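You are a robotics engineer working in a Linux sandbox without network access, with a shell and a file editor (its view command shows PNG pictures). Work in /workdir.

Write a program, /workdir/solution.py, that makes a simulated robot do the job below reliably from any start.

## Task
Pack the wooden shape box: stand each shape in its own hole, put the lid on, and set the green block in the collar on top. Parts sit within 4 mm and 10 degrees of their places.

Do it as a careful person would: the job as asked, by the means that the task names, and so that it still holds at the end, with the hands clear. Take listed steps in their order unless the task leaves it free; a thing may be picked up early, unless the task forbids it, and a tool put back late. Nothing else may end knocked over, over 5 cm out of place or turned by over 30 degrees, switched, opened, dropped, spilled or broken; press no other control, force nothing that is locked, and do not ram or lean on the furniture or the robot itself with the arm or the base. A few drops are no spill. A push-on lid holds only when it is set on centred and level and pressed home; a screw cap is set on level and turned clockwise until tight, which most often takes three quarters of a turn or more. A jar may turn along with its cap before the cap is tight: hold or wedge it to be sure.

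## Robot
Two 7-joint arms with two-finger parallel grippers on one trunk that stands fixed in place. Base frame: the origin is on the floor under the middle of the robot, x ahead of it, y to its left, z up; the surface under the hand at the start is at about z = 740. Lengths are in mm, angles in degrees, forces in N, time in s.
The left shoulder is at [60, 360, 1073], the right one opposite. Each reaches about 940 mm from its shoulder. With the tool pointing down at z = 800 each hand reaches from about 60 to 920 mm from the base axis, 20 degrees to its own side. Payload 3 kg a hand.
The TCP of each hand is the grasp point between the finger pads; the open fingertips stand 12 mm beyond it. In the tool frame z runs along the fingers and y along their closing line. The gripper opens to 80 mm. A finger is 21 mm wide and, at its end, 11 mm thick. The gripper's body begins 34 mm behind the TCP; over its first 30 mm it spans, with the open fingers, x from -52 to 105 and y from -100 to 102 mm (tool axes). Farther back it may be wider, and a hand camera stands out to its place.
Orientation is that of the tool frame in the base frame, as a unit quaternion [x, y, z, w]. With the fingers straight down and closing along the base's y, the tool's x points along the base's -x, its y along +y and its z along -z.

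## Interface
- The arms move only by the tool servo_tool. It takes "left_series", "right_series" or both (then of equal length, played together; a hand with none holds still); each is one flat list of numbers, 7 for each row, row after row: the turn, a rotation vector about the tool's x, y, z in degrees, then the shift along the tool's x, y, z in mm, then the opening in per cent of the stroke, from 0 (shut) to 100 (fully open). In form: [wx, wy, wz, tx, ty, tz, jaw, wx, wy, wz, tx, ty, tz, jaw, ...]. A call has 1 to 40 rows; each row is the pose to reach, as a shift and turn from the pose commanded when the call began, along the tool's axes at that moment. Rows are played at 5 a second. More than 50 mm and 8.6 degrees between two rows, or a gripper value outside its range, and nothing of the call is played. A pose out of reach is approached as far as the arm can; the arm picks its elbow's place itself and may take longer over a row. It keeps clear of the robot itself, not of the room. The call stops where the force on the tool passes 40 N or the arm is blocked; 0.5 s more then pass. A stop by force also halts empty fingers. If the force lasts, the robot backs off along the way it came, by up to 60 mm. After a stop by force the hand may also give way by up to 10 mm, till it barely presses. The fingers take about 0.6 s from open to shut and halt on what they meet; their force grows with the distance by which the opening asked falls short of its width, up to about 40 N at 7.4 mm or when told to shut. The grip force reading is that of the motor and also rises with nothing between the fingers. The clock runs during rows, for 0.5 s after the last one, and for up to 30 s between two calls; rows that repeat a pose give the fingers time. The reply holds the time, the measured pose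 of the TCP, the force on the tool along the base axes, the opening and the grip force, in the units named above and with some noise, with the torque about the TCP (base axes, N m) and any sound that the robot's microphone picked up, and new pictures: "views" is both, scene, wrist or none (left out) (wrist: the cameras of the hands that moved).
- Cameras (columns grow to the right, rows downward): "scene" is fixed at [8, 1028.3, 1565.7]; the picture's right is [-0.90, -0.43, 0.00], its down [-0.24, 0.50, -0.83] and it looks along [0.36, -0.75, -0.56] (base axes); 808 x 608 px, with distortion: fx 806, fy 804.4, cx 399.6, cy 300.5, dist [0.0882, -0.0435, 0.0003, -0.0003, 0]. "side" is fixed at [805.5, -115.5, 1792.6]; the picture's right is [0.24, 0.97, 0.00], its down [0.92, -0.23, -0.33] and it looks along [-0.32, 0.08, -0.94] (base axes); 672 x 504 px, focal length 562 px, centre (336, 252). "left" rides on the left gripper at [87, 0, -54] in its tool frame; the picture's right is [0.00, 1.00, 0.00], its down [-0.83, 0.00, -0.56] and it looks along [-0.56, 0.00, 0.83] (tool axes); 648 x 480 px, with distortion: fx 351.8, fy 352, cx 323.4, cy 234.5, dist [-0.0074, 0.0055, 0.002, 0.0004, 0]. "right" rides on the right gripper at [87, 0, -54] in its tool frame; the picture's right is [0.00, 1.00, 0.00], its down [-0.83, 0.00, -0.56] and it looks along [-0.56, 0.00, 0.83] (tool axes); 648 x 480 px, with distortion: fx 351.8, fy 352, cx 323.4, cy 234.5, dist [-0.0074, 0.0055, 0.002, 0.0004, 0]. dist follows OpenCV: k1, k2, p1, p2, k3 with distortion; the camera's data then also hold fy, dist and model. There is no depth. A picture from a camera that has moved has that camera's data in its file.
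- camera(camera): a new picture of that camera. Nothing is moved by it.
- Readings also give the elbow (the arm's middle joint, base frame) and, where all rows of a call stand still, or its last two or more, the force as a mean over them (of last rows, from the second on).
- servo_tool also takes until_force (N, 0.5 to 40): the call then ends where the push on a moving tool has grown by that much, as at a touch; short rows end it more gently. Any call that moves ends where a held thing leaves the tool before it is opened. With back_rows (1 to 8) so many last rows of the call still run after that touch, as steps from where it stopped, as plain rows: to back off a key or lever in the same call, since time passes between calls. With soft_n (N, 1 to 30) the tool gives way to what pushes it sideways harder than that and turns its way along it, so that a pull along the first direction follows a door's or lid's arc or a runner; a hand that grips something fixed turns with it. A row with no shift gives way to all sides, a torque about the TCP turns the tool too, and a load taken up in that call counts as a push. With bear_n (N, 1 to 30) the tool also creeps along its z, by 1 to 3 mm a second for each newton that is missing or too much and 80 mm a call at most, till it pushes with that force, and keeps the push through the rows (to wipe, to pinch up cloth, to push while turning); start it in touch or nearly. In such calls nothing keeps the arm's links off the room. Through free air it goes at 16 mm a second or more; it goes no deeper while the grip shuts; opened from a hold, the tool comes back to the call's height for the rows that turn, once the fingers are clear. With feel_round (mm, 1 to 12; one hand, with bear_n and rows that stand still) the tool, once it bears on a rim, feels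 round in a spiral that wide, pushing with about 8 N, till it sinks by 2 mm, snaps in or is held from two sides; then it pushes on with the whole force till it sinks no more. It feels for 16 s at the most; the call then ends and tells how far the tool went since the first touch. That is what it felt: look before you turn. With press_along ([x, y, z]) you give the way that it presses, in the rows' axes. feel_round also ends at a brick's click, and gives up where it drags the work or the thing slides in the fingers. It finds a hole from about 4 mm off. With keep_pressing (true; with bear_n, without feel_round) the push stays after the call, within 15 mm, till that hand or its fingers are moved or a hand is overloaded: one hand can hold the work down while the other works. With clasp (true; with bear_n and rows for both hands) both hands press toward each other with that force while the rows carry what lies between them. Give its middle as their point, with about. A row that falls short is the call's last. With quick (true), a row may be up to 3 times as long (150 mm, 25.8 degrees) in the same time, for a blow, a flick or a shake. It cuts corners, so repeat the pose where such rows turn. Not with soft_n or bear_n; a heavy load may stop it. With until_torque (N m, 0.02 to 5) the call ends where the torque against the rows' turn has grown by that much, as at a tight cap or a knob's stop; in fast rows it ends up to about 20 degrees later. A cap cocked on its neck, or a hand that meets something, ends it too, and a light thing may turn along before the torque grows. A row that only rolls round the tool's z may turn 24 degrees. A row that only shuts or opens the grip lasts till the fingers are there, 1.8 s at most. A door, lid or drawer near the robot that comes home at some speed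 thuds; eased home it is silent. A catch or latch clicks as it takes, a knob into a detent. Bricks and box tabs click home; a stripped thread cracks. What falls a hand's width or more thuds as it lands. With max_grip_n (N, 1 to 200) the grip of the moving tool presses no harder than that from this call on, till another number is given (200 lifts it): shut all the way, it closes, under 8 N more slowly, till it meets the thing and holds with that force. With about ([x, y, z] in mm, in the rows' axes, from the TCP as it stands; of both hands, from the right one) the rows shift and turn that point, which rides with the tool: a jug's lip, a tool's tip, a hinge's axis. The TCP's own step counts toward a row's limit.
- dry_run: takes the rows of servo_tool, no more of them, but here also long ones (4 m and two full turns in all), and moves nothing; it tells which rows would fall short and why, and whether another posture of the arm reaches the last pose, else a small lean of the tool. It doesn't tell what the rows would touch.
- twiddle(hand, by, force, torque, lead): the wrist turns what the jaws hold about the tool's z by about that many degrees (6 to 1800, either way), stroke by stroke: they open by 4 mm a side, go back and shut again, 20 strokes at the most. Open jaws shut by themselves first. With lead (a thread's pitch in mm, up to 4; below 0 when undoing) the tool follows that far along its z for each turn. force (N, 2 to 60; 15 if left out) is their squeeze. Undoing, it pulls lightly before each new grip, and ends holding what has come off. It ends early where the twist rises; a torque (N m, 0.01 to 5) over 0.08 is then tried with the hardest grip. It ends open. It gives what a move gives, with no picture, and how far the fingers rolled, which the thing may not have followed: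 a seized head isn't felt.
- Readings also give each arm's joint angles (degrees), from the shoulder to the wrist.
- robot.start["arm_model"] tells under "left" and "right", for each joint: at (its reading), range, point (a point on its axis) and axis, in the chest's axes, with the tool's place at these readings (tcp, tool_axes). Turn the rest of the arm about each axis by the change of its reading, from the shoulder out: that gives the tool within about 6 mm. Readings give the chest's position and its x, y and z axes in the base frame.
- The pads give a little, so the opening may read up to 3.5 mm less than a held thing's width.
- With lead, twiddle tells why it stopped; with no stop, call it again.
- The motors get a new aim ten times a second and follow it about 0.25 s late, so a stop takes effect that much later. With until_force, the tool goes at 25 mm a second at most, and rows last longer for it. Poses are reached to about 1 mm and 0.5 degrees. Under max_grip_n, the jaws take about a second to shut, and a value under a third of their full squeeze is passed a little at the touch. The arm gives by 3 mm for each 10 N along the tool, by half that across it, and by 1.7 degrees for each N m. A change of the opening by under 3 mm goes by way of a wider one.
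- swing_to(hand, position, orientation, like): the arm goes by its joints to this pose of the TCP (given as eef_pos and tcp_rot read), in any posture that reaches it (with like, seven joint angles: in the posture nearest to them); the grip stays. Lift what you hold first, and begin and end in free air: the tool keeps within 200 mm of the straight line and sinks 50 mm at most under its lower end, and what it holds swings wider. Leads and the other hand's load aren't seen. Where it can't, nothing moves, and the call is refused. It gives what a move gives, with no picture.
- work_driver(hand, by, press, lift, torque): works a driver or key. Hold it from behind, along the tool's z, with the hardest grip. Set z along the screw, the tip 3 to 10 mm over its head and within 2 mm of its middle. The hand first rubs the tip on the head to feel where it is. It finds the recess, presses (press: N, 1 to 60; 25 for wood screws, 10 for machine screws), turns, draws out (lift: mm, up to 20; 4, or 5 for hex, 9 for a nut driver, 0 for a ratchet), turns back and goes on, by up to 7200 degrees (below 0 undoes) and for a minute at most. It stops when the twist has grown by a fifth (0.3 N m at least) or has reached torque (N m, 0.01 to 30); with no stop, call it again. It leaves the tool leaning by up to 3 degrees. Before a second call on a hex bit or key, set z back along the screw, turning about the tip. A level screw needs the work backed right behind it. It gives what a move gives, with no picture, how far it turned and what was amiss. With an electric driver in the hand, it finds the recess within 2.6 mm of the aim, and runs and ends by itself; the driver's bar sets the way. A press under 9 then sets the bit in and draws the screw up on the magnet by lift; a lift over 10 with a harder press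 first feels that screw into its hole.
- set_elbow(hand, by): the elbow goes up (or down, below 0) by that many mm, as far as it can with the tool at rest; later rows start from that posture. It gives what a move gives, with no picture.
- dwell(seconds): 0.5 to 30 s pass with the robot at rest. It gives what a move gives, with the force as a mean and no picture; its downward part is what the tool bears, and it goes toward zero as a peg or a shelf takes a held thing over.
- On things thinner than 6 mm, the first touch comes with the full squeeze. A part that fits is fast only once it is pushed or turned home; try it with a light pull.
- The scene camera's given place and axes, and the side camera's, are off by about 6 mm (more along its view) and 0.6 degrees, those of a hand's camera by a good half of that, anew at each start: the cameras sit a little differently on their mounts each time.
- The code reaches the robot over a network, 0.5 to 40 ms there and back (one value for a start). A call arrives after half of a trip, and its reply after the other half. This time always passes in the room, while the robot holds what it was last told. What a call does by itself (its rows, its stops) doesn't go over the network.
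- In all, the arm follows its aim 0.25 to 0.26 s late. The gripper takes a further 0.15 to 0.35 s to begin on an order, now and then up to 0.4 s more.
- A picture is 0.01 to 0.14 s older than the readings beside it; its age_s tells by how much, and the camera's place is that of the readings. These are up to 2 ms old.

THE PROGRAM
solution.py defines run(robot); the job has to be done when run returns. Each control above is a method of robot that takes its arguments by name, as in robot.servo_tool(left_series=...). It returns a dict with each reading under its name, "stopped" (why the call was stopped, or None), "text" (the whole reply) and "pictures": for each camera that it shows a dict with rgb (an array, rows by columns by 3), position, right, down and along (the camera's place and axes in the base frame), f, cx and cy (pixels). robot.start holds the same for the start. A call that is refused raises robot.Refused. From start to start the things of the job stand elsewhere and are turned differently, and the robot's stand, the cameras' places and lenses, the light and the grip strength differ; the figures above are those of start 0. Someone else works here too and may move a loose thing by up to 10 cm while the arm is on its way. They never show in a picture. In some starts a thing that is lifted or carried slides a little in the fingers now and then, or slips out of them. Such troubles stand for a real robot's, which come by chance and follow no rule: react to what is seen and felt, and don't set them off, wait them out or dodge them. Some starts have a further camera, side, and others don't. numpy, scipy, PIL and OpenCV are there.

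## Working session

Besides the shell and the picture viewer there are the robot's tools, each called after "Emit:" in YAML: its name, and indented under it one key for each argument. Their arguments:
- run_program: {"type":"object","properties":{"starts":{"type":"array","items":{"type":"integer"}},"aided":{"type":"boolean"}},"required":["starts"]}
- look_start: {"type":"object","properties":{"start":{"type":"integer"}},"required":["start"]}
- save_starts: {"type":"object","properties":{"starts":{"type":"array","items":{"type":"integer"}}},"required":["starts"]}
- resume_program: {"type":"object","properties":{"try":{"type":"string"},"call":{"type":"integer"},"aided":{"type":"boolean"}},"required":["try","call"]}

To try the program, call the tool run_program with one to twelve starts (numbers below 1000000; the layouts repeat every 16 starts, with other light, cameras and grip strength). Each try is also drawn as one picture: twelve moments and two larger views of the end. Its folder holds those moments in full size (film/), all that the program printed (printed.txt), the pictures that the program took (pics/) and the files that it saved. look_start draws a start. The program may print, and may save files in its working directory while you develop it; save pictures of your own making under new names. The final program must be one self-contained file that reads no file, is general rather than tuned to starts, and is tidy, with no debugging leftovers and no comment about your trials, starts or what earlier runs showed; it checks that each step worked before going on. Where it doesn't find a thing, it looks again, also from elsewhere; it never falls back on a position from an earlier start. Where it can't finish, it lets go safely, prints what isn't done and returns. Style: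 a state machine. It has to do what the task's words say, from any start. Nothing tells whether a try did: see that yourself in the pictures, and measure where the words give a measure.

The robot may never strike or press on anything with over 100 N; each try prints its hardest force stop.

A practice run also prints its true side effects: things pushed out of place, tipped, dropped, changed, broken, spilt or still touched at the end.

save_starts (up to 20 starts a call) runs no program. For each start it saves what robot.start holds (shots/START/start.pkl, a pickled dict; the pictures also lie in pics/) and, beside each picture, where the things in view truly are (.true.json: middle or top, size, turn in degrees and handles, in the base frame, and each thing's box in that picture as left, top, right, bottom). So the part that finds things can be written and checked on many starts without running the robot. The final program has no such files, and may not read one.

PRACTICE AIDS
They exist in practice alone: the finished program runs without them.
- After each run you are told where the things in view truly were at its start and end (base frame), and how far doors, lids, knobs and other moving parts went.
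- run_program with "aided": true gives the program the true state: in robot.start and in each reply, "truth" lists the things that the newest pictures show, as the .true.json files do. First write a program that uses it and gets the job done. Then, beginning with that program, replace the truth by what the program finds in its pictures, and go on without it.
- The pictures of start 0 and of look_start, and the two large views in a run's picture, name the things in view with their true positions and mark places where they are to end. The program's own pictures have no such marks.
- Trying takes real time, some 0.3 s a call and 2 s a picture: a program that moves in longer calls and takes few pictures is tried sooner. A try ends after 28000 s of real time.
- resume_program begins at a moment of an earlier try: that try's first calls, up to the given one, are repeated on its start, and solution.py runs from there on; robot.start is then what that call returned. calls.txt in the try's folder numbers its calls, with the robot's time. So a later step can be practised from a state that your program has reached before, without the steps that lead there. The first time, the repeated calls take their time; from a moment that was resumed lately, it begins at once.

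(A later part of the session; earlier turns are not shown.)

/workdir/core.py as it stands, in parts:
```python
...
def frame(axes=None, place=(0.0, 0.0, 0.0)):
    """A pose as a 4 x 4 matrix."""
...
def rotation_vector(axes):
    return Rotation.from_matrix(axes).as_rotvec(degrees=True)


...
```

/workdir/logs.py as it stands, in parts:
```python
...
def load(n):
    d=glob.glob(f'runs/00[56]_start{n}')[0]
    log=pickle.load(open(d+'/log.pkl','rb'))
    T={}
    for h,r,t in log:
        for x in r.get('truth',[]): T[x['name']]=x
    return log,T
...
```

View /workdir/runs/007_start0/film.png

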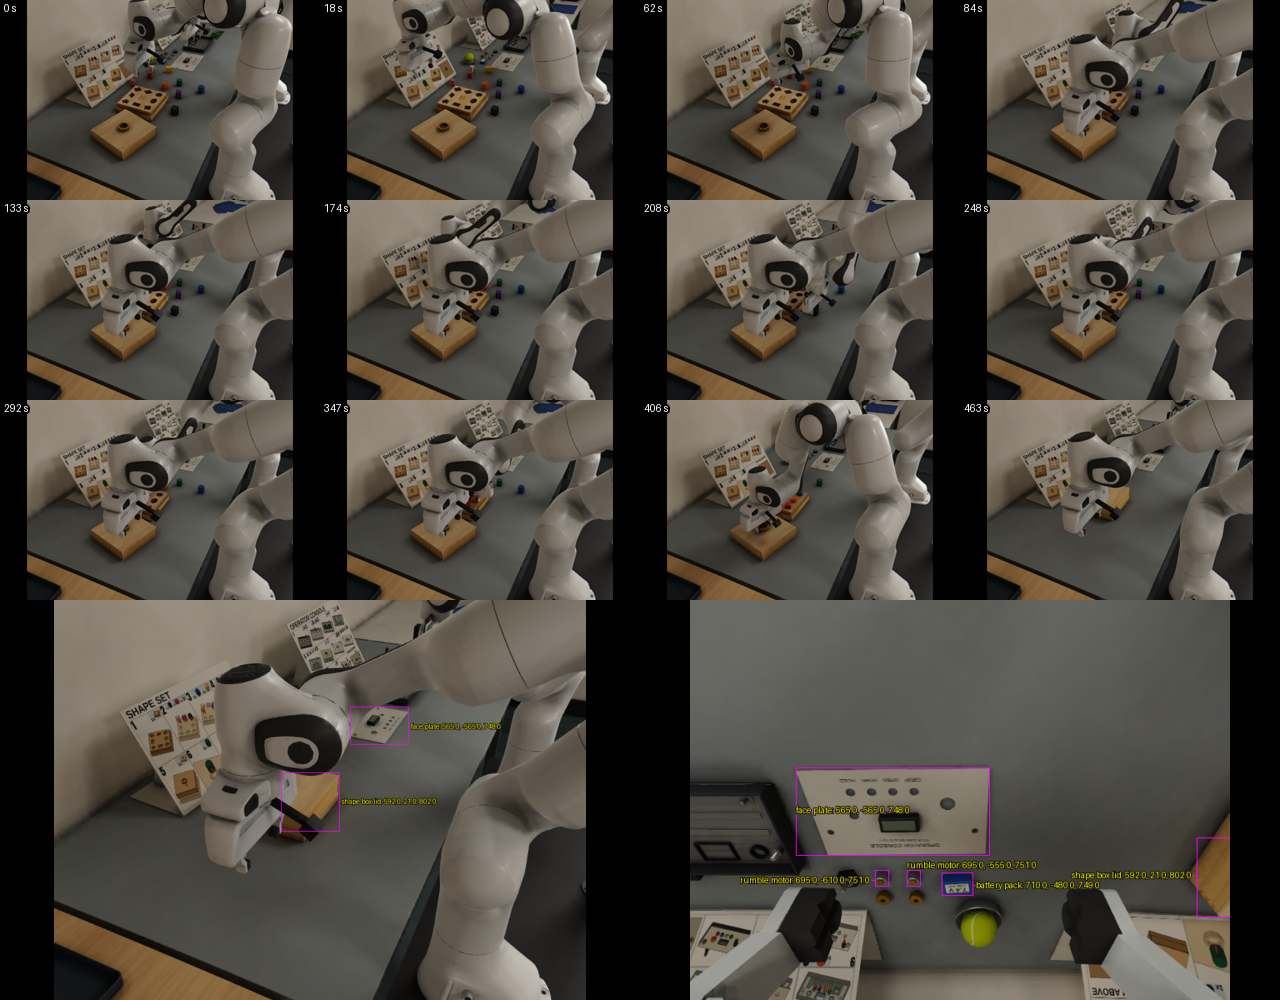

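```bash
cd /workdir; cat src/a_geometry.py src/b_things.py
```

```text
"""Pack the shape box: every shape into its hole, the lid on, the green block into the collar.

Things are found in the pictures of the hand cameras by matching their outlines. Each hand camera
is first calibrated on the box. A state machine (class Job) then moves one thing at a time and
checks every step by sight and by touch. Lengths are in mm, angles in degrees, forces in N.
"""
import itertools
from dataclasses import dataclass

import cv2
import numpy as np
from scipy.ndimage import gaussian_filter1d
from scipy.spatial.transform import Rotation

TABLE = 740.0
UP = np.array([0.0, 0.0, 1.0])


# ---------------------------------------------------------------------------- geometry

def turn(axis, degrees):
    """Rotation matrix about a named axis."""
    c, s = np.cos(np.radians(degrees)), np.sin(np.radians(degrees))
    return np.array({"x": [[1, 0, 0], [0, c, -s], [0, s, c]],
                     "y": [[c, 0, s], [0, 1, 0], [-s, 0, c]],
                     "z": [[c, -s, 0], [s, c, 0], [0, 0, 1]]}[axis])


def frame(axes=None, place=(0.0, 0.0, 0.0)):
    """A pose as a 4 x 4 matrix."""
    pose = np.eye(4)
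    pose[:3, 3] = place
    if axes is not None:
        pose[:3, :3] = axes
    return pose


def inverse(pose):
    return frame(pose[:3, :3].T, -pose[:3, :3].T @ pose[:3, 3])


def apply(pose, points):
    return points @ pose[:3, :3].T + pose[:3, 3]


def raised(pose, height):
    return frame(place=(0, 0, height)) @ pose


def nudged(pose, step):
    """The pose shifted by step[:3] and turned about its own origin by step[3:]."""
    return frame(Rotation.from_rotvec(step[3:], degrees=True).as_matrix() @ pose[:3, :3],
                 pose[:3, 3] + step[:3])


def rotation_vector(axes):
    return Rotation.from_matrix(axes).as_rotvec(degrees=True)


def difference(a, b):
    """Distance and angle between two poses."""
    return (np.linalg.norm(a[:3, 3] - b[:3, 3]),
            np.linalg.norm(rotation_vector(a[:3, :3] @ b[:3, :3].T)))


def tilt(pose):
    return np.degrees(np.arccos(np.clip(pose[2, 2], -1, 1)))


def heading(vector):
    return np.degrees(np.arctan2(vector[1], vector[0]))


def wrapped(angle, middle=0.0):
    return (angle - middle + 180) % 360 - 180 + middle


def unit(vectors):
    return vectors / np.maximum(np.linalg.norm(vectors, axis=-1, keepdims=True), 1e-9)


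def grid(xs, ys):
    return np.array(list(itertools.product(xs, ys)), float)


def disc(centre, radius, step):
    line = np.arange(-(radius // step), radius // step + 1) * step
    spots = grid(line, line)
    return spots[np.linalg.norm(spots, axis=1) <= radius] + centre[:2]


def at_height(outline, height):
    return np.column_stack([outline, np.full(len(outline), float(height))])


def polygon(corners, radius, first=0.0):
    angles = np.radians(first + 360 * np.arange(corners) / corners)
    return radius * np.column_stack([np.cos(angles), np.sin(angles)])


def rectangle(width, depth, shear=0.0):
    return np.array([[width - shear, -depth], [width + shear, depth],
                     [-width + shear, depth], [-width - shear, -depth]]) / 2


def star(outer, inner):
    return np.stack([polygon(5, outer, 90), polygon(5, inner, 126)], axis=1).reshape(-1, 2)


def clover(offset, radius):
    """Four round lobes on the axes."""
    span = 45 + np.degrees(np.arcsin(offset / radius / np.sqrt(2)))
    angles = np.radians(np.linspace(-span, span, 13)[:-1])
    lobe = np.column_stack([offset + radius * np.cos(angles), radius * np.sin(angles)])
    return np.vstack([lobe @ turn("z", 90 * k)[:2, :2].T for k in range(4)])


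def along_outline(corners, spacing):
    """Points along a closed line of 3D corners, clear of the corners, with their directions."""
    points, directions = [], []
    for a, b in zip(corners, np.roll(corners, -1, axis=0)):
        count = max(1, round(np.linalg.norm(b - a) / spacing))
        points += [a + (b - a) * t for t in (np.arange(count) + 0.75) / (count + 0.5)]
        directions += [unit(b - a)] * count
    return np.array(points), np.array(directions)


class Prism:
    """A counter-clockwise outline drawn out along z, with a table of distances from it."""

    def __init__(self, outline, low, high):
        self.outline, self.low, self.high = np.asarray(outline, float), low, high
        self.span = np.abs(self.outline).max() + 40
        self.cell = self.span / 300
        inside = np.zeros((601, 601), np.uint8)
        corners = np.round((self.outline + self.span) / self.cell * 16).astype(np.int32)
        cv2.fillPoly(inside, [corners], 1, shift=4)
        self.field = self.cell * (
            cv2.distanceTransform(1 - inside, cv2.DIST_L2, cv2.DIST_MASK_PRECISE)
            - cv2.distanceTransform(inside, cv2.DIST_L2, cv2.DIST_MASK_PRECISE) + inside)

    def flat_distance(self, points):
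        near = np.clip(points[..., :2], -self.span, self.span)
        index = np.round((near + self.span) / self.cell).astype(int)
        return self.field[index[..., 1], index[..., 0]] + np.abs(points[..., :2] - near).max(axis=-1)

    def distance(self, points):
        """Distance from the surface, below zero inside."""
        flat = self.flat_distance(points)
        over = np.maximum(self.low - points[:, 2], points[:, 2] - self.high)
        return np.hypot(np.maximum(flat, 0), np.maximum(over, 0)) + np.minimum(np.maximum(flat, over), 0)

    def hides(self, points, eye, margin):
        """Whether the prism, grown by the margin, stands between the points and the eye."""
        rays = eye - points
        rise = np.where(np.abs(rays[:, 2]) < 1e-6, 1e-6, rays[:, 2])
        ends = (np.array([[self.low - margin], [self.high + margin]]) - points[:, 2]) / rise
        first, last = np.clip(np.sort(ends, axis=0), 0, 1)
        steps = first[:, None] + (last - first)[:, None] * np.linspace(0, 1, 24)
        samples = points[:, None, :2] + steps[..., None] * rays[:, None, :2]
        return (last > first) & (self.flat_distance(samples).min(axis=1) < margin)


# ---------------------------------------------------------------------------- the things

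class Thing:
    """A rigid thing made of prisms. Its pose is None while it is not known."""
    bevel = 0.0
    flip = None

    def __init__(self, name, prisms, colour, symmetry=1, grips=(), seat=None, berth=0.0):
        self.name, self.prisms, self.colour = name, prisms, colour
        self.symmetry = symmetry    # turns about z that leave it the same
        self.grips = grips          # directions along which the fingers hold it well
        self.seat = seat            # its pose when packed, in the frame of what holds it
        self.berth = berth          # extra room to be kept from it
        self.pose = None
        self.corners = np.vstack([at_height(p.outline, z) for p in prisms for z in (p.low, p.high)])
        self.radius = np.linalg.norm(self.corners, axis=1).max()
        self.thinnest = np.ptp(prisms[-1].outline @ polygon(72, 1).T, axis=0).min()
        self.hull = np.vstack([self.corners] + [along_outline(at_height(p.outline, p.low), 12)[0] for p in prisms])

    def twins(self, pose):
        """All poses that look the same as this one."""
        return [pose @ frame(turn("z", 360 * k / self.symmetry)) for k in range(self.symmetry)]

    def resting(self, axes, spot, floor):
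        """The pose with these axes that rests on a floor at a spot."""
        return frame(axes, (spot[0], spot[1], floor + self.bevel - (self.corners @ axes[2]).min()))

    def upright(self, step):
        return [turn("z", yaw) for yaw in np.arange(0, 360 / self.symmetry, step)]

    def distance(self, points):
        own = apply(inverse(self.pose), points)
        return np.min([prism.distance(own) for prism in self.prisms], axis=0)

    def hides(self, points, eye, margin, pose=None):
        back = inverse(self.pose if pose is None else pose)
        return np.any([prism.hides(apply(back, points), apply(back, eye), margin)
                       for prism in self.prisms], axis=0)


class Board(Thing):
    """A large thing that is known by its light faces, whose edges run counter-clockwise round them."""

    def __init__(self, name, prisms, colour, faces, **more):
        super().__init__(name, prisms, colour, **more)
        lines = [along_outline(corners, spacing) for corners, spacing in faces]
        self.points, self.directions = map(np.vstack, zip(*lines))

    def contour(self, eye):
        return self.points, self.directions


class Block(Thing):
    """A small coloured prism that is known by its silhouette."""

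    def __init__(self, name, outline, colour, symmetry, grips, seat):
        # The silhouette is smaller than the block by its bevel, and by the sheen on round black sides.
        self.bevel, sheen = (0.0, 0.3) if colour == "black" else (0.6, 0.0)
        half = BLOCK_HEIGHT / 2 - self.bevel
        super().__init__(name, [Prism(outline, -half, half)], colour, symmetry, grips, seat)
        edges = []
        sides = np.cross(at_height(unit(np.roll(outline, -1, axis=0) - outline), 0), UP)
        for end in (1, -1):
            points, directions = along_outline(at_height(outline, end * half), 3.0)
            edges += [(p, d, np.cross(d, UP), end * UP) for p, d in zip(points, directions)]
        for corner, before, after in zip(outline, np.roll(sides, 1, axis=0), sides):
            if np.cross(before, after)[2] > 0:
                edges += [((*corner, z) - sheen * unit(before + after), UP, before, after)
                          for z in np.linspace(-17, 17, 12)]
        self.points, self.directions, self.face_a, self.face_b = map(np.array, zip(*edges))
        self.flip = self.find_flip()

    def find_flip(self):
        """The half turn that leaves the block the same upside down; None if it has a right way up."""
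        for axis in "xy":
            if np.abs(self.prisms[0].flat_distance(self.corners @ turn(axis, 180))).max() < 1:
                return frame(turn(axis, 180))
        return None

    def contour(self, eye):
        """Points of the silhouette seen from the eye, with their directions counter-clockwise."""
        rays = self.points - eye
        rim = ((self.face_a * rays).sum(axis=1) < 0) != ((self.face_b * rays).sum(axis=1) < 0)
        points, directions, rays = self.points[rim], self.directions[rim], unit(rays[rim])
        outward = unit(np.cross(rays, directions))
        sense = np.sign((outward * (self.face_a + self.face_b)[rim]).sum(axis=1))[:, None]
        free = ~self.prisms[0].hides(points + 1.2 * sense * outward + 60 * rays, eye, 0.0)
        return points[free], (sense * directions)[free]


BLOCK_HEIGHT = 40.0
BOX_LEDGE, BOX_TOP, HOLE_PITCH = 30.0, 48.0, 64.0
LID_TOP, COLLAR_TOP = 50.0, 65.0
LEAFLET_STANDING = turn("x", 90)

# name: outline, outline of its hole, colour, symmetry, grips, and the hole's column, row and turn
SHAPES = {
    "star": (star(20.8, 11.2), star(23.9, 12.75), "white", 5, (18, 54, 90, 126, 162), (-1, 1, 0)),
    "parallelogram": (rectangle(31.2, 22.35, 9.7), rectangle(34.5, 25.3, 11), "pink", 2, (90, -23.5), (0, 1, 0)),
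    "clover": (clover(11.5, 9.62), clover(11.5, 10.7), "black", 4, (45, 135), (1, 1, 0)),
    "rectangle": (rectangle(23.3, 37.1), rectangle(26.3, 40.3), "yellow", 2, (0, 90), (-1, 0, 0)),
    "diamond": (polygon(4, 1) * (19.55, 23.95), polygon(4, 1) * (21.5, 26.3), "purple", 2, (39.2, -39.2), (1, 0, 0)),
    "square": (rectangle(27.6, 27.6), rectangle(30.7, 30.7), "red", 4, (0, 90), (-1, -1, 20)),
    "oval": (polygon(40, 1) * (22.35, 15.3), polygon(40, 1) * (23.55, 16.6), "orange", 2, (90,), (0, -1, 0)),
    "hexagon": (polygon(6, 18.75), polygon(6, 20.5), "blue", 6, (30, 90, 150), (1, -1, 0)),
}


def make_things():
    """The shapes, the box, the lid, the green block and what stands in the way."""
    shapes, holes = [], []
    for name, (outline, hole, colour, symmetry, grips, (column, row, angle)) in SHAPES.items():
        seat = frame(turn("z", angle), (column * HOLE_PITCH, row * HOLE_PITCH, BOX_LEDGE + BLOCK_HEIGHT / 2))
        shapes.append(Block(name, outline, colour, symmetry, grips, seat))
        holes.append((apply(seat, at_height(hole[::-1], BOX_TOP - seat[2, 3])), 4.0))
    box = Board("box", [Prism(rectangle(206, 206), 0, BOX_LEDGE), Prism(rectangle(190, 190), 0, BOX_TOP)],
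                "wood", holes + [(at_height(rectangle(190, 190), BOX_TOP), 6.0)])
    collar = polygon(8, 26.0, 22.5)
    lid = Board("lid", [Prism(rectangle(206, 206), 0, LID_TOP), Prism(collar, 0, COLLAR_TOP)], "wood",
                [(at_height(rectangle(205, 205), LID_TOP), 6.0), (at_height(collar, COLLAR_TOP), 3.0),
                 (at_height(polygon(8, 19.3, 22.5)[::-1], COLLAR_TOP), 3.0)],
                symmetry=4, grips=(0, 90, 45, 135), seat=frame(place=(0, 0, BOX_LEDGE)))
    block = Block("green block", polygon(8, 17.65, 22.5), "green", 8, (0, 45, 90, 135),
                  frame(place=(0, 0, LID_TOP + BLOCK_HEIGHT / 2)))
    page = np.array([[0, 0, -210], [0, 0, 210], [142, 265, 210], [142, 265, -210]], float)
    leaflet = Board("leaflet", [Prism([[0, 0], [200, 0], [142, 265]], -210, 210)], "white",
                    [(page, 8.0)], berth=9.0)
    ball = Thing("ball in its dish", [Prism(polygon(24, 48), 0, 28), Prism(polygon(24, 36), 0, 71)], "lime",
                 berth=6.0)
    return shapes, box, lid, block, leaflet, ball


# The gripper in its tool frame: convex pieces, each given by sections (z, x from, x to, y from, y to).
FINGER = [[(12, -9, 9, 0, 11), (6, -10.5, 10.5, 0, 15), (-8, -10.5, 10.5, 0, 19)],
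          [(-8, -10.5, 10.5, 4, 19), (-22, -10.5, 10.5, 10, 26), (-36, -10.5, 10.5, 10, 26)]]
HAND = [[(-34, -14, 14, -102, 102), (-70, -21, 21, -102, 102), (-116, -31, 31, -102, 102)],
        [(-40, -53, -14, -16, 16), (-88, -53, -14, -16, 16)],
        [(-46, 91, 93, -17, 17), (-59, 74, 102, -17, 17), (-73, 55, 111, -17, 17), (-100, 20, 80, -17, 17)],
        [(-105, -46, 46, -46, 46), (-260, -55, 55, -55, 55)]]


def skin(piece, spacing):
    """Points on the surface of a convex piece."""
    sections = np.array(piece, float)[::-1]
    points = []
    for z in np.union1d(sections[:, 0], np.arange(sections[0, 0], sections[-1, 0], spacing)):
        x0, x1, y0, y1 = (np.interp(z, sections[:, 0], sections[:, k]) for k in range(1, 5))
        xs, ys = (np.linspace(a, b, int((b - a) / spacing) + 2) for a, b in ((x0, x1), (y0, y1)))
        rim = grid(xs, ys) if z == sections[-1, 0] else np.vstack([grid(xs, (y0, y1)), grid((x0, x1), ys)])
        points.append(at_height(rim, z))
    return np.vstack(points)


FINGER_SKINS = [skin(piece, 6.0) for piece in FINGER]
HAND_SKIN = np.vstack([skin(piece, 18.0) for piece in HAND])


def fingers(opening):
    """Point clouds of the pieces of both fingers."""
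    return [(points + (0, opening / 2, 0)) * (1, side, 1) for points in FINGER_SKINS for side in (1, -1)]
```

```bash
cd /workdir; cat src/c_seeing.py src/d_finding.py
```

```text
# ---------------------------------------------------------------------------- seeing

# hue, its tolerance, least and most saturation, least and most brightness (the table's is 1)
COLOURS = {
    "red": (3, 8, 0.55, 1.1, 0.2, 9), "orange": (19, 6, 0.7, 1.1, 0.3, 9), "yellow": (42, 8, 0.75, 1.1, 0.4, 9),
    "pink": (346, 10, 0.35, 0.8, 0.4, 9), "purple": (266, 20, 0.3, 1.1, 0.15, 9),
    "blue": (217, 16, 0.4, 1.1, 0.2, 9), "green": (153, 20, 0.35, 1.1, 0.12, 9),
    "lime": (64, 10, 0.6, 1.1, 0.6, 9), "wood": (32, 10, 0.3, 0.7, 1.1, 9),
    "white": (0, 999, -1, 0.3, 1.15, 9), "black": (0, 999, -1, 0.45, -1, 0.48),
    "table": (0, 999, -1, 0.2, 0.5, 1.5),
}


def ramp(values, width):
    return np.clip(values / width + 0.5, 0, 1)


class Eye:
    """A hand camera: where it sits on the tool and how it renders the table's grey."""

    def __init__(self, tool, picture):
        self.given = inverse(tool) @ self.given_pose(picture)
        self.mount = self.given
        self.grey = np.full(3, 85, np.float32)

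    @staticmethod
    def given_pose(picture):
        axes = np.column_stack([picture["right"], picture["down"], picture["along"]])
        return frame(Rotation.from_matrix(axes).as_matrix(), picture["position"])

    def balance(self, views):
        self.grey, _ = table_colour(np.vstack([view.samples() for view in views]), self.grey)
        for view in views:
            view.prepare()


def table_colour(pixels, guess):
    """The most common colour near a guess, and the share of the pixels that have it."""
    mix = np.array([[1, 0, 0.1], [-1, -1, 0.1], [0, 1, 0.1]])
    shades, middle = np.log(pixels + 1) @ mix, np.log(guess + 1) @ mix
    for width in (0.28, 0.2, 0.14, 0.1):
        near = np.linalg.norm(shades - middle, axis=1) < width
        if not near.any():
            return guess, 0.0
        middle = np.median(shades[near], axis=0)
    return np.median(pixels[near], axis=0).astype(np.float32), near.mean()


class View:
    """A picture of a hand camera, with the tool's pose and opening when it was taken."""

    def __init__(self, eye, picture, place, opening):
        self.eye = eye
        raw = np.asarray(picture["rgb"], np.float32)
        self.light = cv2.GaussianBlur(raw * raw, (0, 0), 0.6)
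        self.rgb = np.sqrt(self.light)
        self.size = np.array(self.rgb.shape[1::-1])
        self.focal = np.array([picture["f"], picture.get("fy", picture["f"])], float)
        self.centre = np.array([picture["cx"], picture["cy"]], float)
        self.distortion = np.array(picture.get("dist", np.zeros(5)), float)
        self.tool = frame((Eye.given_pose(picture) @ inverse(eye.given))[:3, :3], place)
        self.opening = opening
        self.prepare()

    def samples(self):
        return self.rgb[:2 * self.size[1] // 3:5, ::5].reshape(-1, 3)

    def prepare(self):
        """Work out what depends on the eye's calibration: the fingers' cover and the table's colour."""
        covered = np.zeros(self.rgb.shape[:2], np.uint8)
        for points in fingers(self.opening):
            pixels = self.project(apply(self.tool, points[points[:, 2] > -30]))
            cv2.fillConvexPoly(covered, cv2.convexHull(pixels.astype(np.int32)), 1)
        covered[[0, -1], :] = covered[:, [0, -1]] = 1
        self.clear = cv2.dilate(covered, np.ones((11, 11), np.uint8)) == 0
        grey, share = table_colour(self.samples(), self.eye.grey)
        self.grey = grey if share > 0.25 else self.eye.grey
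        self.cache = {}

    @property
    def camera(self):
        return self.tool @ self.eye.mount

    def pixels(self, local):
        """Pixels of points given in the camera's frame."""
        depth = np.maximum(local[..., 2], 1.0)
        x, y = np.clip(local[..., 0] / depth, -1.5, 1.5), np.clip(local[..., 1] / depth, -1.5, 1.5)
        k1, k2, p1, p2, k3 = self.distortion.tolist()
        r2 = x * x + y * y
        gain = 1 + r2 * (k1 + r2 * (k2 + r2 * k3)) + 2 * (p1 * y + p2 * x)
        return np.stack([x * gain + p2 * r2, y * gain + p1 * r2], axis=-1) * self.focal + self.centre

    def project(self, points):
        return self.pixels(apply(inverse(self.camera), points))

    def ray(self, pixel):
        return unit(self.camera[:3, :3] @ np.append((pixel - self.centre) / self.focal, 1.0))

    def on_level(self, pixel, height):
        """The point at this height that a pixel shows."""
        eye, ray = self.camera[:3, 3], self.ray(pixel)
        return eye + ray * (height - eye[2]) / min(ray[2], -1e-3)

    def read(self, image, pixels):
        index = np.clip(pixels + 0.5, 0, self.size - 1).astype(int)
        return image[index[..., 1], index[..., 0]]

    def shows(self, points, others=()):
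        """Which points are in the picture, hidden neither by the fingers nor by other things."""
        seen = self.read(self.clear, self.project(points))
        for other in others:
            if seen.any():
                seen &= ~other.hides(points, self.camera[:3, 3], 0.5)
        return seen

    def likeness(self, colour):
        """How much each pixel has this colour, from 0 to 1."""
        if "hsv" not in self.cache:
            balanced = cv2.GaussianBlur(self.rgb, (0, 0), 0.8) / self.grey + 0.02
            self.cache["hsv"] = cv2.split(cv2.cvtColor(balanced, cv2.COLOR_RGB2HSV))
        if colour not in self.cache:
            hue, saturation, value = self.cache["hsv"]
            middle, tolerance, pale, strong, dark, light = COLOURS[colour]
            self.cache[colour] = (ramp(tolerance - np.abs(wrapped(hue - middle)), 6)
                                  * ramp(np.minimum(saturation - pale, strong - saturation), 0.16)
                                  * ramp(np.minimum(value / max(dark, 1e-3) - 1, 1 - value / light), 0.5))
        return self.cache[colour]

    def gradient(self):
        """Per pixel and colour channel, the relative change to the right and downward."""
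        if "gradient" not in self.cache:
            levels = np.log(self.rgb / self.grey + 0.3)
            self.cache["gradient"] = np.stack([cv2.Sobel(levels, -1, *d, scale=1 / 8) for d in ((1, 0), (0, 1))], -1)
        return self.cache["gradient"]

    def slopes(self, thing, blur):
        """Per pixel, how well an edge of this thing fits: two channels by tone, two by direction alone."""
        key = (thing.colour, isinstance(thing, Block), blur)
        if key not in self.cache:
            gx, gy = np.moveaxis(self.gradient(), -1, 0)
            if isinstance(thing, Block):
                tone = self.likeness(thing.colour)
                tx, ty = (cv2.Sobel(tone, -1, *d, scale=0.6 / 8) for d in ((1, 0), (0, 1)))
                xx, xy, yy = ((a * b).sum(axis=2) for a, b in ((gx, gx), (gx, gy), (gy, gy)))
                directed = np.dstack([xx - yy, 2 * xy]) / (xx + yy + 0.003)[..., None]
                toned = np.dstack([tx, ty]) / np.sqrt(tx * tx + ty * ty + 0.003)[..., None]
                maps = np.dstack([toned, directed]) / 2
            else:
                tx, ty = gx[..., 0], gy[..., 0]
                maps = np.dstack([tx, ty, 0 * tx, 0 * tx]) / np.sqrt(tx * tx + ty * ty + 0.002)[..., None]
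            maps = cv2.GaussianBlur(maps * self.clear[..., None], (0, 0), blur) * np.hypot(1, blur / 1.8)
            self.cache[key] = np.dstack([maps, np.ones_like(tx)]).astype(np.float32) * self.clear[..., None]
        return self.cache[key]

    def contour(self, thing, pose):
        """The thing's contour in its own frame, and its directions in the camera's."""
        relative = inverse(self.camera) @ pose
        points, directions = thing.contour(inverse(relative)[:3, 3])
        return points, directions @ relative[:3, :3].T

    def blobs(self, colour, most):
        """Pixels at the middles of block-sized patches of a colour, the clearest first."""
        tone = cv2.resize(self.likeness(colour) * self.clear, None, fx=0.25, fy=0.25, interpolation=cv2.INTER_AREA)
        size = 2.2 * self.focal[0] / max(self.camera[2, 3] - TABLE - 20, 80)
        response = cv2.GaussianBlur(tone, (0, 0), size) - cv2.GaussianBlur(tone, (0, 0), 2.5 * size)
        rows, columns = np.nonzero((response == cv2.dilate(response, np.ones((9, 9)))) & (response > 0.1))
        order = np.argsort(-response[rows, columns])[:most]
        return np.column_stack([columns, rows])[order] * 4 + 1.5


def scan(thing, views, poses, shifts, step, others=(), most=70):
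    """Try every pose with every level shift; give the scores and poses, the best first."""
    results = []
    for pose in poses:
        total, count = np.zeros(len(shifts)), np.zeros(len(shifts))
        for view in views:
            back = inverse(view.camera)
            own, directions = view.contour(thing, pose)
            keep = np.unique(np.linspace(0, len(own) - 1, most).astype(int))
            points = apply(pose, own[keep])
            seen = view.shows(points, others) if others else np.ones(len(keep), bool)
            local = apply(back, points[seen]) + (shifts @ back[:3, :2].T)[:, None]
            normals = unit(np.cross(local, directions[keep[seen]])[..., :2])
            nx, ny = normals[..., 0], normals[..., 1]
            blur = max(1, round(0.5 * step * view.focal[0] / max(view.camera[2, 3] - pose[2, 3], 60)))
            found = view.read(view.slopes(thing, blur), view.pixels(local))
            total += (found[..., 2] * (nx * nx - ny * ny) + found[..., 3] * 2 * nx * ny
                      - found[..., 0] * nx - found[..., 1] * ny).sum(axis=1)
            count += found[..., 4].sum(axis=1)
        scores = total / (count + 0.3 * most)
        results.append((scores.max(), frame(place=(*shifts[scores.argmax()], 0)) @ pose))
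    return sorted(results, key=lambda result: -result[0])


@dataclass
class Edges:
    """Where a view shows the edges that belong to points of a thing."""
    view: View
    points: np.ndarray
    pixels: np.ndarray
    normals: np.ndarray
    crisp: np.ndarray       # whether each is a sharp edge that runs the right way
    expected: int           # points of the contour that are in sight
    whole: int              # points of the contour

    def gaps(self, pose):
        return ((self.pixels - self.view.project(apply(pose, self.points))) * self.normals).sum(axis=1)


def find_edges(view, thing, pose, reach, others=()):
    """Look for the thing's edges up to so many pixels across its expected contour."""
    own, directions = view.contour(thing, pose)
    seen = view.shows(apply(pose, own), others)
    if isinstance(thing, Board):
        seen &= ~thing.hides(apply(pose, own), view.camera[:3, 3], -0.8, pose)
    if not seen.any():
        return Edges(view, np.zeros((0, 3)), np.zeros((0, 2)), np.zeros((0, 2)), np.zeros(0, bool), 0, len(own))
    local = apply(inverse(view.camera) @ pose, own[seen])
    pixels, normals = view.pixels(local), unit(np.cross(local, directions[seen])[:, :2])
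    steps = np.arange(-reach - 3, reach + 3.1, 0.5)
    lines = (pixels[:, None] + normals[:, None] * steps[:, None]).astype(np.float32)
    profile = cv2.remap(view.light, lines, None, cv2.INTER_CUBIC, borderMode=cv2.BORDER_REPLICATE)
    profile /= view.grey.mean() ** 2
    slope = gaussian_filter1d(profile, 1.2, axis=1, order=1)
    level = np.sqrt(np.abs(gaussian_filter1d(profile.max(axis=2), 2.5, axis=1)) + 0.02)
    if isinstance(thing, Board):
        strength, trust = -slope[..., 0], 1.0
    else:
        tone = cv2.remap(view.likeness(thing.colour), lines, None, cv2.INTER_LINEAR)
        strength = np.linalg.norm(slope, axis=2)
        trust = 0.15 + np.maximum(np.roll(tone, 5, axis=1) - np.roll(tone, -5, axis=1), 0)
    before, after = np.roll(strength, 1, axis=1), np.roll(strength, -1, axis=1)
    peaks = (strength > before) & (strength >= after) & (strength > 0.025 * level) & (np.abs(steps) <= reach)
    merit = peaks * np.abs(strength / level) ** 0.7 * trust / (1 + (steps / reach) ** 2)
    rows = np.flatnonzero(merit.max(axis=1) > 0)
    index = (rows, merit[rows].argmax(axis=1))
    offset = steps[index[1]] + 0.25 * (before - after)[index] / (before - 2 * strength + after)[index]
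    pixels, normals = pixels[rows] + normals[rows] * offset[:, None], normals[rows]
    flank = np.minimum(np.roll(strength, 6, axis=1), np.roll(strength, -6, axis=1))[index]
    gradient = view.read(view.gradient(), pixels)
    across = np.einsum("nck,nk->nc", gradient, normals)
    crisp = (flank < 0.45 * strength[index]) & ((across ** 2).sum(axis=1) > 0.85 * (gradient ** 2).sum(axis=(1, 2)))
    return Edges(view, own[seen][rows], pixels, normals, crisp, len(local), len(own))


def adjust(edges, pose, expected, spread, noise, axes=np.eye(3), eye=None):
    """The pose that best explains the edges; with an eye, its mount is corrected as well.

    The spread tells how far the pose may be from the expected one, along and about the axes.
    """
    both = np.kron(np.eye(2), axes)
    size = 12 if eye else 6
    belief = np.diag(1 / np.append(spread, [4, 4, 4, 0.6, 0.6, 0.6])[:size] ** 2)
    belief[:6, :6] = both @ belief[:6, :6] @ both.T
    for _ in range(8 if eye else 4):
        off = np.append(expected[:3, 3] - pose[:3, 3], rotation_vector(expected[:3, :3] @ pose[:3, :3].T))
        if eye:
            back = inverse(eye.mount) @ eye.given
            off = np.concatenate([off, back[:3, 3], rotation_vector(back[:3, :3])])
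        matrix, pull = belief.copy(), belief @ off
        for part in edges:
            camera, points, gaps = part.view.camera, apply(pose, part.points), part.gaps(pose)
            local = apply(inverse(camera), points)
            inward = -(part.normals * local[:, :2]).sum(axis=1) / local[:, 2]
            by_camera = np.column_stack([part.normals, inward]) * part.view.focal[0] / local[:, 2:]
            by_base = by_camera @ camera[:3, :3].T
            rows = np.hstack([by_base, np.radians(np.cross(points - pose[:3, 3], by_base)),
                              -by_camera, -np.radians(np.cross(local, by_camera))])[:, :size]
            weighted = rows.T * np.where(part.crisp, 1, 0.2) / (1 + (gaps / noise) ** 2) / max(noise, 0.7) ** 2
            matrix += weighted @ rows
            pull += weighted @ gaps
        step = np.linalg.solve(matrix, pull)
        pose = nudged(pose, step[:6])
        if eye:
            eye.mount = eye.mount @ nudged(np.eye(4), step[6:])
    return pose


@dataclass
class Match:
    """A pose with the share of the visible contour that supports it."""
    pose: np.ndarray
    support: float
    points: int
    in_sight: float


# How far a pose may be off, along and about three axes.
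RESTING = (15, 15, 0.03, 0.01, 0.01, 15)
STANDING = (15, 15, 1.0, 0.3, 0.3, 15)
FREE = (15, 15, 15, 15, 15, 15)


def fit(thing, views, pose, spread, others=(), reaches=(6, 4, 2.5, 2), axes=np.eye(3), expected=None):
    """Refine a pose on the edges that the views show."""
    expected = pose if expected is None else expected
    for reach in reaches:
        edges = [find_edges(view, thing, pose, reach, others) for view in views]
        pose = adjust(edges, pose, expected, spread, max(0.5, reach / 4), axes)
    points = sum(part.expected for part in edges)
    close = sum((part.crisp & (np.abs(part.gaps(pose)) < 1.3)).sum() for part in edges)
    return Match(pose, close / max(points, 1), points, max(part.expected / max(part.whole, 1) for part in edges))


def filling(block, views, pose, others=()):
    """How much more of the block's colour there is inside its silhouette than just outside."""
    inside, outside = [], []
    for view in views:
        own, directions = view.contour(block, pose)
        local = apply(inverse(view.camera) @ pose, own)
        outward = unit(np.cross(local, directions))
        seen = view.shows(apply(pose, own), others)
        tone = view.likeness(block.colour)
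        inside += [view.read(tone, view.pixels(local - depth * outward))[seen] for depth in (2, 6, 10, 14)]
        outside += [view.read(tone, view.pixels(local + depth * outward))[seen] for depth in (3, 6)]
    inside, outside = np.concatenate(inside), np.concatenate(outside)
    return inside.mean() - outside.mean() if len(inside) else 0.0


# ---------------------------------------------------------------------------- finding

def turned_by(pose, angles):
    return [frame(turn("z", angle) @ pose[:3, :3], pose[:3, 3]) for angle in angles]


def track(thing, views, pose, radius, others=(), spread=RESTING):
    """Find a thing again near a pose."""
    step = max(1.5, radius / 8)
    swing = np.degrees(step / thing.radius) * np.arange(-3, 4)
    _, pose = scan(thing, views, turned_by(pose, swing), disc(np.zeros(2), radius, step), step, others)[0]
    return fit(thing, views, pose, spread, others)


def find_board(board, views, attitudes, spots, probes, others=(), floor=TABLE):
    """Search spots for a board; probes are points of it that have its colour."""
    anchor = spots.mean(axis=0)
    votes = np.zeros(len(spots))
    for view in views:
        points = apply(frame(attitudes[0]), probes) + at_height(spots, floor)[:, None]
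        votes += view.read(view.likeness(board.colour) * view.clear, view.project(points)).mean(axis=1)
    spots = spots[votes > 0.25]
    poses = [board.resting(axes, anchor, floor) for axes in attitudes]
    matches = []
    while len(spots) and len(matches) < 4 and not any(match.support > 0.85 for match in matches):
        _, pose = scan(board, views, poses, spots - anchor, 8, most=56)[0]
        matches.append(track(board, views, pose, 12, others, (15, 15, 4, 0.7, 0.7, 15)))
        spots = spots[np.linalg.norm(spots - pose[:2, 3], axis=1) > 100]
    return max(matches, key=lambda match: match.support * match.points ** 0.3, default=None)


def calibrate(eye, views, box):
    """Correct the camera's mount on views of the box; give the box as that hand sees it."""
    pose = box.pose
    for radius in (14, 4):
        edges = []
        for view in views:
            starts = [start for lift in (-radius, 0, radius) for start in turned_by(raised(pose, lift / 2), (-2, 0, 2))]
            _, start = scan(box, [view], starts, disc(np.zeros(2), radius, 2), 2)[0]
            match = fit(box, [view], start, (15, 15, 8, 1, 1, 5))
            if match.support > 0.6:
                edges.append(find_edges(view, box, match.pose, 2))
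        for noise in (4, 0.6):
            pose = adjust(edges, pose, box.pose, (20, 20, 6, 0.7, 0.7, 5), noise, eye=eye)
        for view in views:
            view.prepare()
    return fit(box, views, pose, STANDING, reaches=(2,))


def best_views(views, spot, others, most):
    """The nearest views that show a spot."""
    probes = spot + np.vstack([np.eye(3), -np.eye(3)]) * 14
    good = [view for view in views if view.shows(probes, others).sum() >= 4]
    return sorted(good, key=lambda view: np.linalg.norm(view.camera[:3, 3] - spot))[:most]


def quality(thing, views, match, others=(), in_sight=0.6):
    """From 0 to 1, how surely a match is the thing; so much of a block's contour should be in sight."""
    if isinstance(thing, Board):
        return match.support * min(1, match.points / 30)
    fill = filling(thing, views, match.pose, others)
    return match.support * np.clip(fill / 0.45, 0, 1) * min(1, match.in_sight / in_sight)


def block_spots(block, views, floor, others):
    """Places where patches of the block's colour could stand on a floor."""
    spots = []
    for view in views:
        for pixel in view.blobs(block.colour, 4):
            spot = view.on_level(pixel, floor + 21)
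            if (np.linalg.norm(spot[:2]) < 1100 and view.shows(spot[None], others)[0]
                    and all(np.linalg.norm(spot - known) > 10 for known in spots)):
                spots.append(spot)
    return spots


def find_block(block, views, spots, attitudes, floor, others):
    """The best match of a block resting in one of these attitudes near one of the spots."""
    tries = []
    for spot in spots:
        near = best_views(views, spot, others, 3)
        if near:
            poses = [block.resting(axes, spot, floor) for axes in attitudes]
            tries.append((*scan(block, near, poses, disc(np.zeros(2), 15, 2.5), 2.5, others, 40)[0], near))
    best = (0.0, None)
    for _, pose, near in sorted(tries, key=lambda entry: -entry[0])[:3]:
        match = track(block, near, pose, 3, others)
        score = quality(block, near, match, others)
        if score > best[0]:
            best = (score, match.pose)
    return best


def crossings(block, views, floor):
    """Places where the sight lines to patches of the block's colour meet, the best seen first."""
    lines = [(view.camera[:3, 3], view.ray(pixel)) for view in views for pixel in view.blobs(block.colour, 5)]
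    spots = []
    for (a, u), (b, v) in itertools.combinations(lines, 2):
        if np.linalg.norm(a - b) > 40 and u @ v < 0.985:
            s, t = np.linalg.lstsq(np.column_stack([u, -v]), b - a, rcond=None)[0]
            spot = (a + s * u + b + t * v) / 2
            if np.linalg.norm(a + s * u - spot) < 7 and floor < spot[2] < floor + 125:
                probes = spot + np.vstack([np.eye(3), -np.eye(3)]) * 6
                votes = sum(view.read(view.likeness(block.colour) * view.clear, view.project(probes)).mean()
                            for view in views)
                spots.append((votes, spot))
    distinct = []
    for _, spot in sorted(spots, key=lambda entry: -entry[0]):
        if all(np.linalg.norm(spot - known) > 14 for known in distinct):
            distinct.append(spot)
    return distinct


def any_attitude(block):
    """Attitudes spread over all the ways in which a block can lie."""
    slants = np.arange(0, 91 if block.flip is not None else 181, 22.5)
    spins = np.arange(0, 360 / block.symmetry, 15)
    return [turn("z", bearing) @ turn("y", slant) @ turn("z", spin) for slant in slants
            for bearing in np.linspace(0, 360, 1 + round(17 * np.sin(np.radians(slant))), endpoint=False)
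            for spin in spins]


def find_tumbled(block, views, spots, others):
    """The best match of a block in any attitude near one of the spots, from several views."""
    best = (0.0, None)
    for spot in spots:
        near = best_views(views, spot, (), 3)
        if len(near) < 2 or best[0] > 0.75:
            continue
        poses = [frame(axes, spot) for axes in any_attitude(block)]
        for _, pose in scan(block, near, poses, disc(np.zeros(2), 6, 3), 6, most=36)[:12]:
            match = fit(block, near, pose, FREE, others, reaches=(10, 8, 6, 4, 2.5, 2))
            score = quality(block, near, match, others, 0.45)
            if score > best[0]:
                best = (score, match.pose)
    return best


def find_hold(thing, view, hold, others, trusted):
    """Where a thing sits in the tool's frame, given where it was thought to sit, and how surely."""
    axes, start = view.tool[:3, :3], view.tool @ hold
    loose = (10, 3, 10, 3, 10, 6)

    def attempt(pose, spread):
        match = fit(thing, [view], pose, spread, others, (12, 8, 5, 3, 2), axes)
        return quality(thing, [view], match, others, 0.35), match.pose

    score, pose = attempt(start, loose)
    if score < 0.7:
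        spins = (-30, -15, 0, 15, 30) if isinstance(thing, Block) else (0,)
        poses = [view.tool @ nudged(hold @ frame(turn("z", spin)), np.array([0, 0, sink, 0, pitch, 0]))
                 for sink in range(-6, 16, 3) for pitch in range(-30, 31, 6) for spin in spins]
        ranked = scan(thing, [view], poses, np.outer(np.arange(-12, 13, 2), axes[:2, 0]), 2.5, most=50)
        score, pose = max([(score, pose)] + [attempt(found, loose) for _, found in ranked[:4]], key=lambda t: t[0])
    if trusted and isinstance(thing, Block):
        slid = axes[:, 2] @ (pose - start)[:3, 3], tilt(inverse(start) @ pose)
        if abs(slid[0]) < 2 and slid[1] < 4.5:
            spin = turn("z", heading((inverse(start) @ pose)[:, 0]))
            start = frame(start[:3, :3] @ spin, pose[:3, 3] - slid[0] * axes[:, 2])
            pose = fit(thing, [view], start, (3, 3, 0.1, 0.2, 0.2, 2), others, (4, 2.5, 2), axes).pose
    return score, inverse(view.tool) @ pose
```

```bash
cd /workdir; cat > t15.py <<'EOF'
import pickle,sys,numpy as np
from core import *
log=pickle.load(open(sys.argv[1]+'/rec.pkl','rb'))
def P(r,h): return frame(Rotation.from_quat(r[h+'_tcp_rot']).as_matrix(), r[h+'_eef_pos'])
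meas={h:P(log[0][2],h) for h in('left','right')}; cmd=dict(meas)
for i,(n,kw,r) in enumerate(log):
    if n!='servo_tool' or isinstance(r,str): continue
    h='left' if 'left_series' in kw else 'right'
    row=np.array(kw[h+'_series'][-7:]); D=frame(Rotation.from_rotvec(row[:3],degrees=True).as_matrix(),row[3:6])
    aim=meas[h]@D; cmd[h]=cmd[h]@D; m=P(r,h)
    if 30<i<90: print(i,h[0],'len %5.1f'%np.linalg.norm(row[3:6]),'rows',len(kw[h+'_series'])//7,'m-aim',(m-aim)[:3,3].round(1),rotation_vector(m[:3,:3]@aim[:3,:3].T).round(2),'m-cmd',(m-cmd[h])[:3,3].round(1),rotation_vector(m[:3,:3]@cmd[h][:3,:3].T).round(2),(r['stopped'] or '')[-150:])
    meas[h]=m
    if r['stopped']: cmd[h]=m
print(log[43][2]['text'])
print(log[42][2]['text'])
EOF
OMP_NUM_THREADS=1 python3 t15.py runs/007_start0
```

```text
Traceback (most recent call last):
  File "/workdir/t15.py", line 3, in <module>
    log=pickle.load(open(sys.argv[1]+'/rec.pkl','rb'))
                    ~~~~^^^^^^^^^^^^^^^^^^^^^^^^^^^^^
FileNotFoundError: [Errno 2] No such file or directory: 'runs/007_start0/rec.pkl'
```

```bash
cd /workdir; ls -la runs/007_start0 runs/003_start0 runs/004_start0 runs/005_start17 | head -80; cat runs/007_start0/printed.txt; head -30 runs/007_start0/calls.txt | cut -c1-300; ls runs/007_start0/pics | head; ls runs/007_start0/pics | wc -l; df -h /workdir
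```

```text
runs/003_start0:
total 65232
drwxr-xr-x  4 agent agent     4096 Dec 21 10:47 .
drwxr-xr-x 22 agent agent     4096 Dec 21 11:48 ..
-rw-r--r--  1 agent agent     1920 Jan  1  1970 calls.txt
drwxr-xr-x  2 agent agent     4096 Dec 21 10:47 film
-rw-r--r--  1 agent agent  1246137 Jan  1  1970 film.png
-rw-r--r--  1 agent agent 65482967 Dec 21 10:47 log.pkl
drwxr-xr-x  2 agent agent     4096 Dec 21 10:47 pics
-rw-r--r--  1 agent agent    25816 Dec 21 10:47 printed.txt
-rw-r--r--  1 agent agent     4911 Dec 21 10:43 solution.py

runs/004_start0:
total 1280
drwxr-xr-x  4 agent agent    4096 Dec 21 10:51 .
drwxr-xr-x 22 agent agent    4096 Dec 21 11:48 ..
-rw-r--r--  1 agent agent    4090 Jan  1  1970 calls.txt
drwxr-xr-x  2 agent agent    4096 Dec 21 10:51 film
-rw-r--r--  1 agent agent 1139949 Jan  1  1970 film.png
-rw-r--r--  1 agent agent  129703 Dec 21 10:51 log.pkl
drwxr-xr-x  2 agent agent    4096 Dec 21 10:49 pics
-rw-r--r--  1 agent agent   12287 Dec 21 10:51 printed.txt
-rw-r--r--  1 agent agent    3666 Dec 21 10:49 solution.py

runs/005_start17:
total 26516
drwxr-xr-x  4 agent agent     4096 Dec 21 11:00 .
drwxr-xr-x 22 agent agent     4096 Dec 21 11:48 ..
-rw-r--r--  1 agent agent      512 Jan  1  1970 calls.txt
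drwxr-xr-x  2 agent agent     4096 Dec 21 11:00 film
-rw-r--r--  1 agent agent  1183492 Jan  1  1970 film.png
-rw-r--r--  1 agent agent 25938477 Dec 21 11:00 log.pkl
drwxr-xr-x  2 agent agent     4096 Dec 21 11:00 pics
-rw-r--r--  1 agent agent     3185 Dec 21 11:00 printed.txt
-rw-r--r--  1 agent agent     3720 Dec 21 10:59 solution.py

runs/007_start0:
total 1336
drwxr-xr-x  4 agent agent    4096 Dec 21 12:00 .
drwxr-xr-x 22 agent agent    4096 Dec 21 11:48 ..
-rw-r--r--  1 agent agent    3775 Jan  1  1970 calls.txt
drwxr-xr-x  2 agent agent    4096 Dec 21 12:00 film
-rw-r--r--  1 agent agent 1224192 Jan  1  1970 film.png
drwxr-xr-x  2 agent agent    4096 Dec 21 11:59 pics
-rw-r--r--  1 agent agent      19 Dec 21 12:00 printed.txt
-rw-r--r--  1 agent agent   86797 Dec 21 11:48 solution.py
-rw-r--r--  1 agent agent   20814 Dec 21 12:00 trace.txt
The box is packed.
1 0.5 s dry_run
2 4.0 s servo_tool
3 4.0 s dry_run
4 6.2 s servo_tool
5 6.2 s dry_run
6 8.7 s servo_tool
7 8.9 s dry_run
8 12.6 s servo_tool
9 12.6 s dry_run
10 14.7 s servo_tool
11 14.8 s dry_run
12 17.7 s servo_tool
13 17.8 s dry_run
14 20.5 s servo_tool
15 50.5 s dry_run
16 55.6 s servo_tool
17 55.7 s dry_run
18 59.8 s servo_tool
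19 59.9 s dry_run
20 62.4 s servo_tool
21 62.5 s dry_run
22 66.6 s servo_tool
23 68.4 s dry_run
24 72.9 s servo_tool
25 73.0 s dry_run
26 77.7 s servo_tool
27 77.8 s dry_run
28 81.9 s servo_tool
29 82.0 s dry_run
30 84.5 s servo_tool
000_left.json
000_left.png
000_right.json
000_right.png
000_scene.json
000_scene.png
000_side.json
000_side.png
004_right.json
004_right.png
160
Filesystem      Size  Used Avail Use% Mounted on
/dev/vda        252G  2.3G   79G   3% /
```

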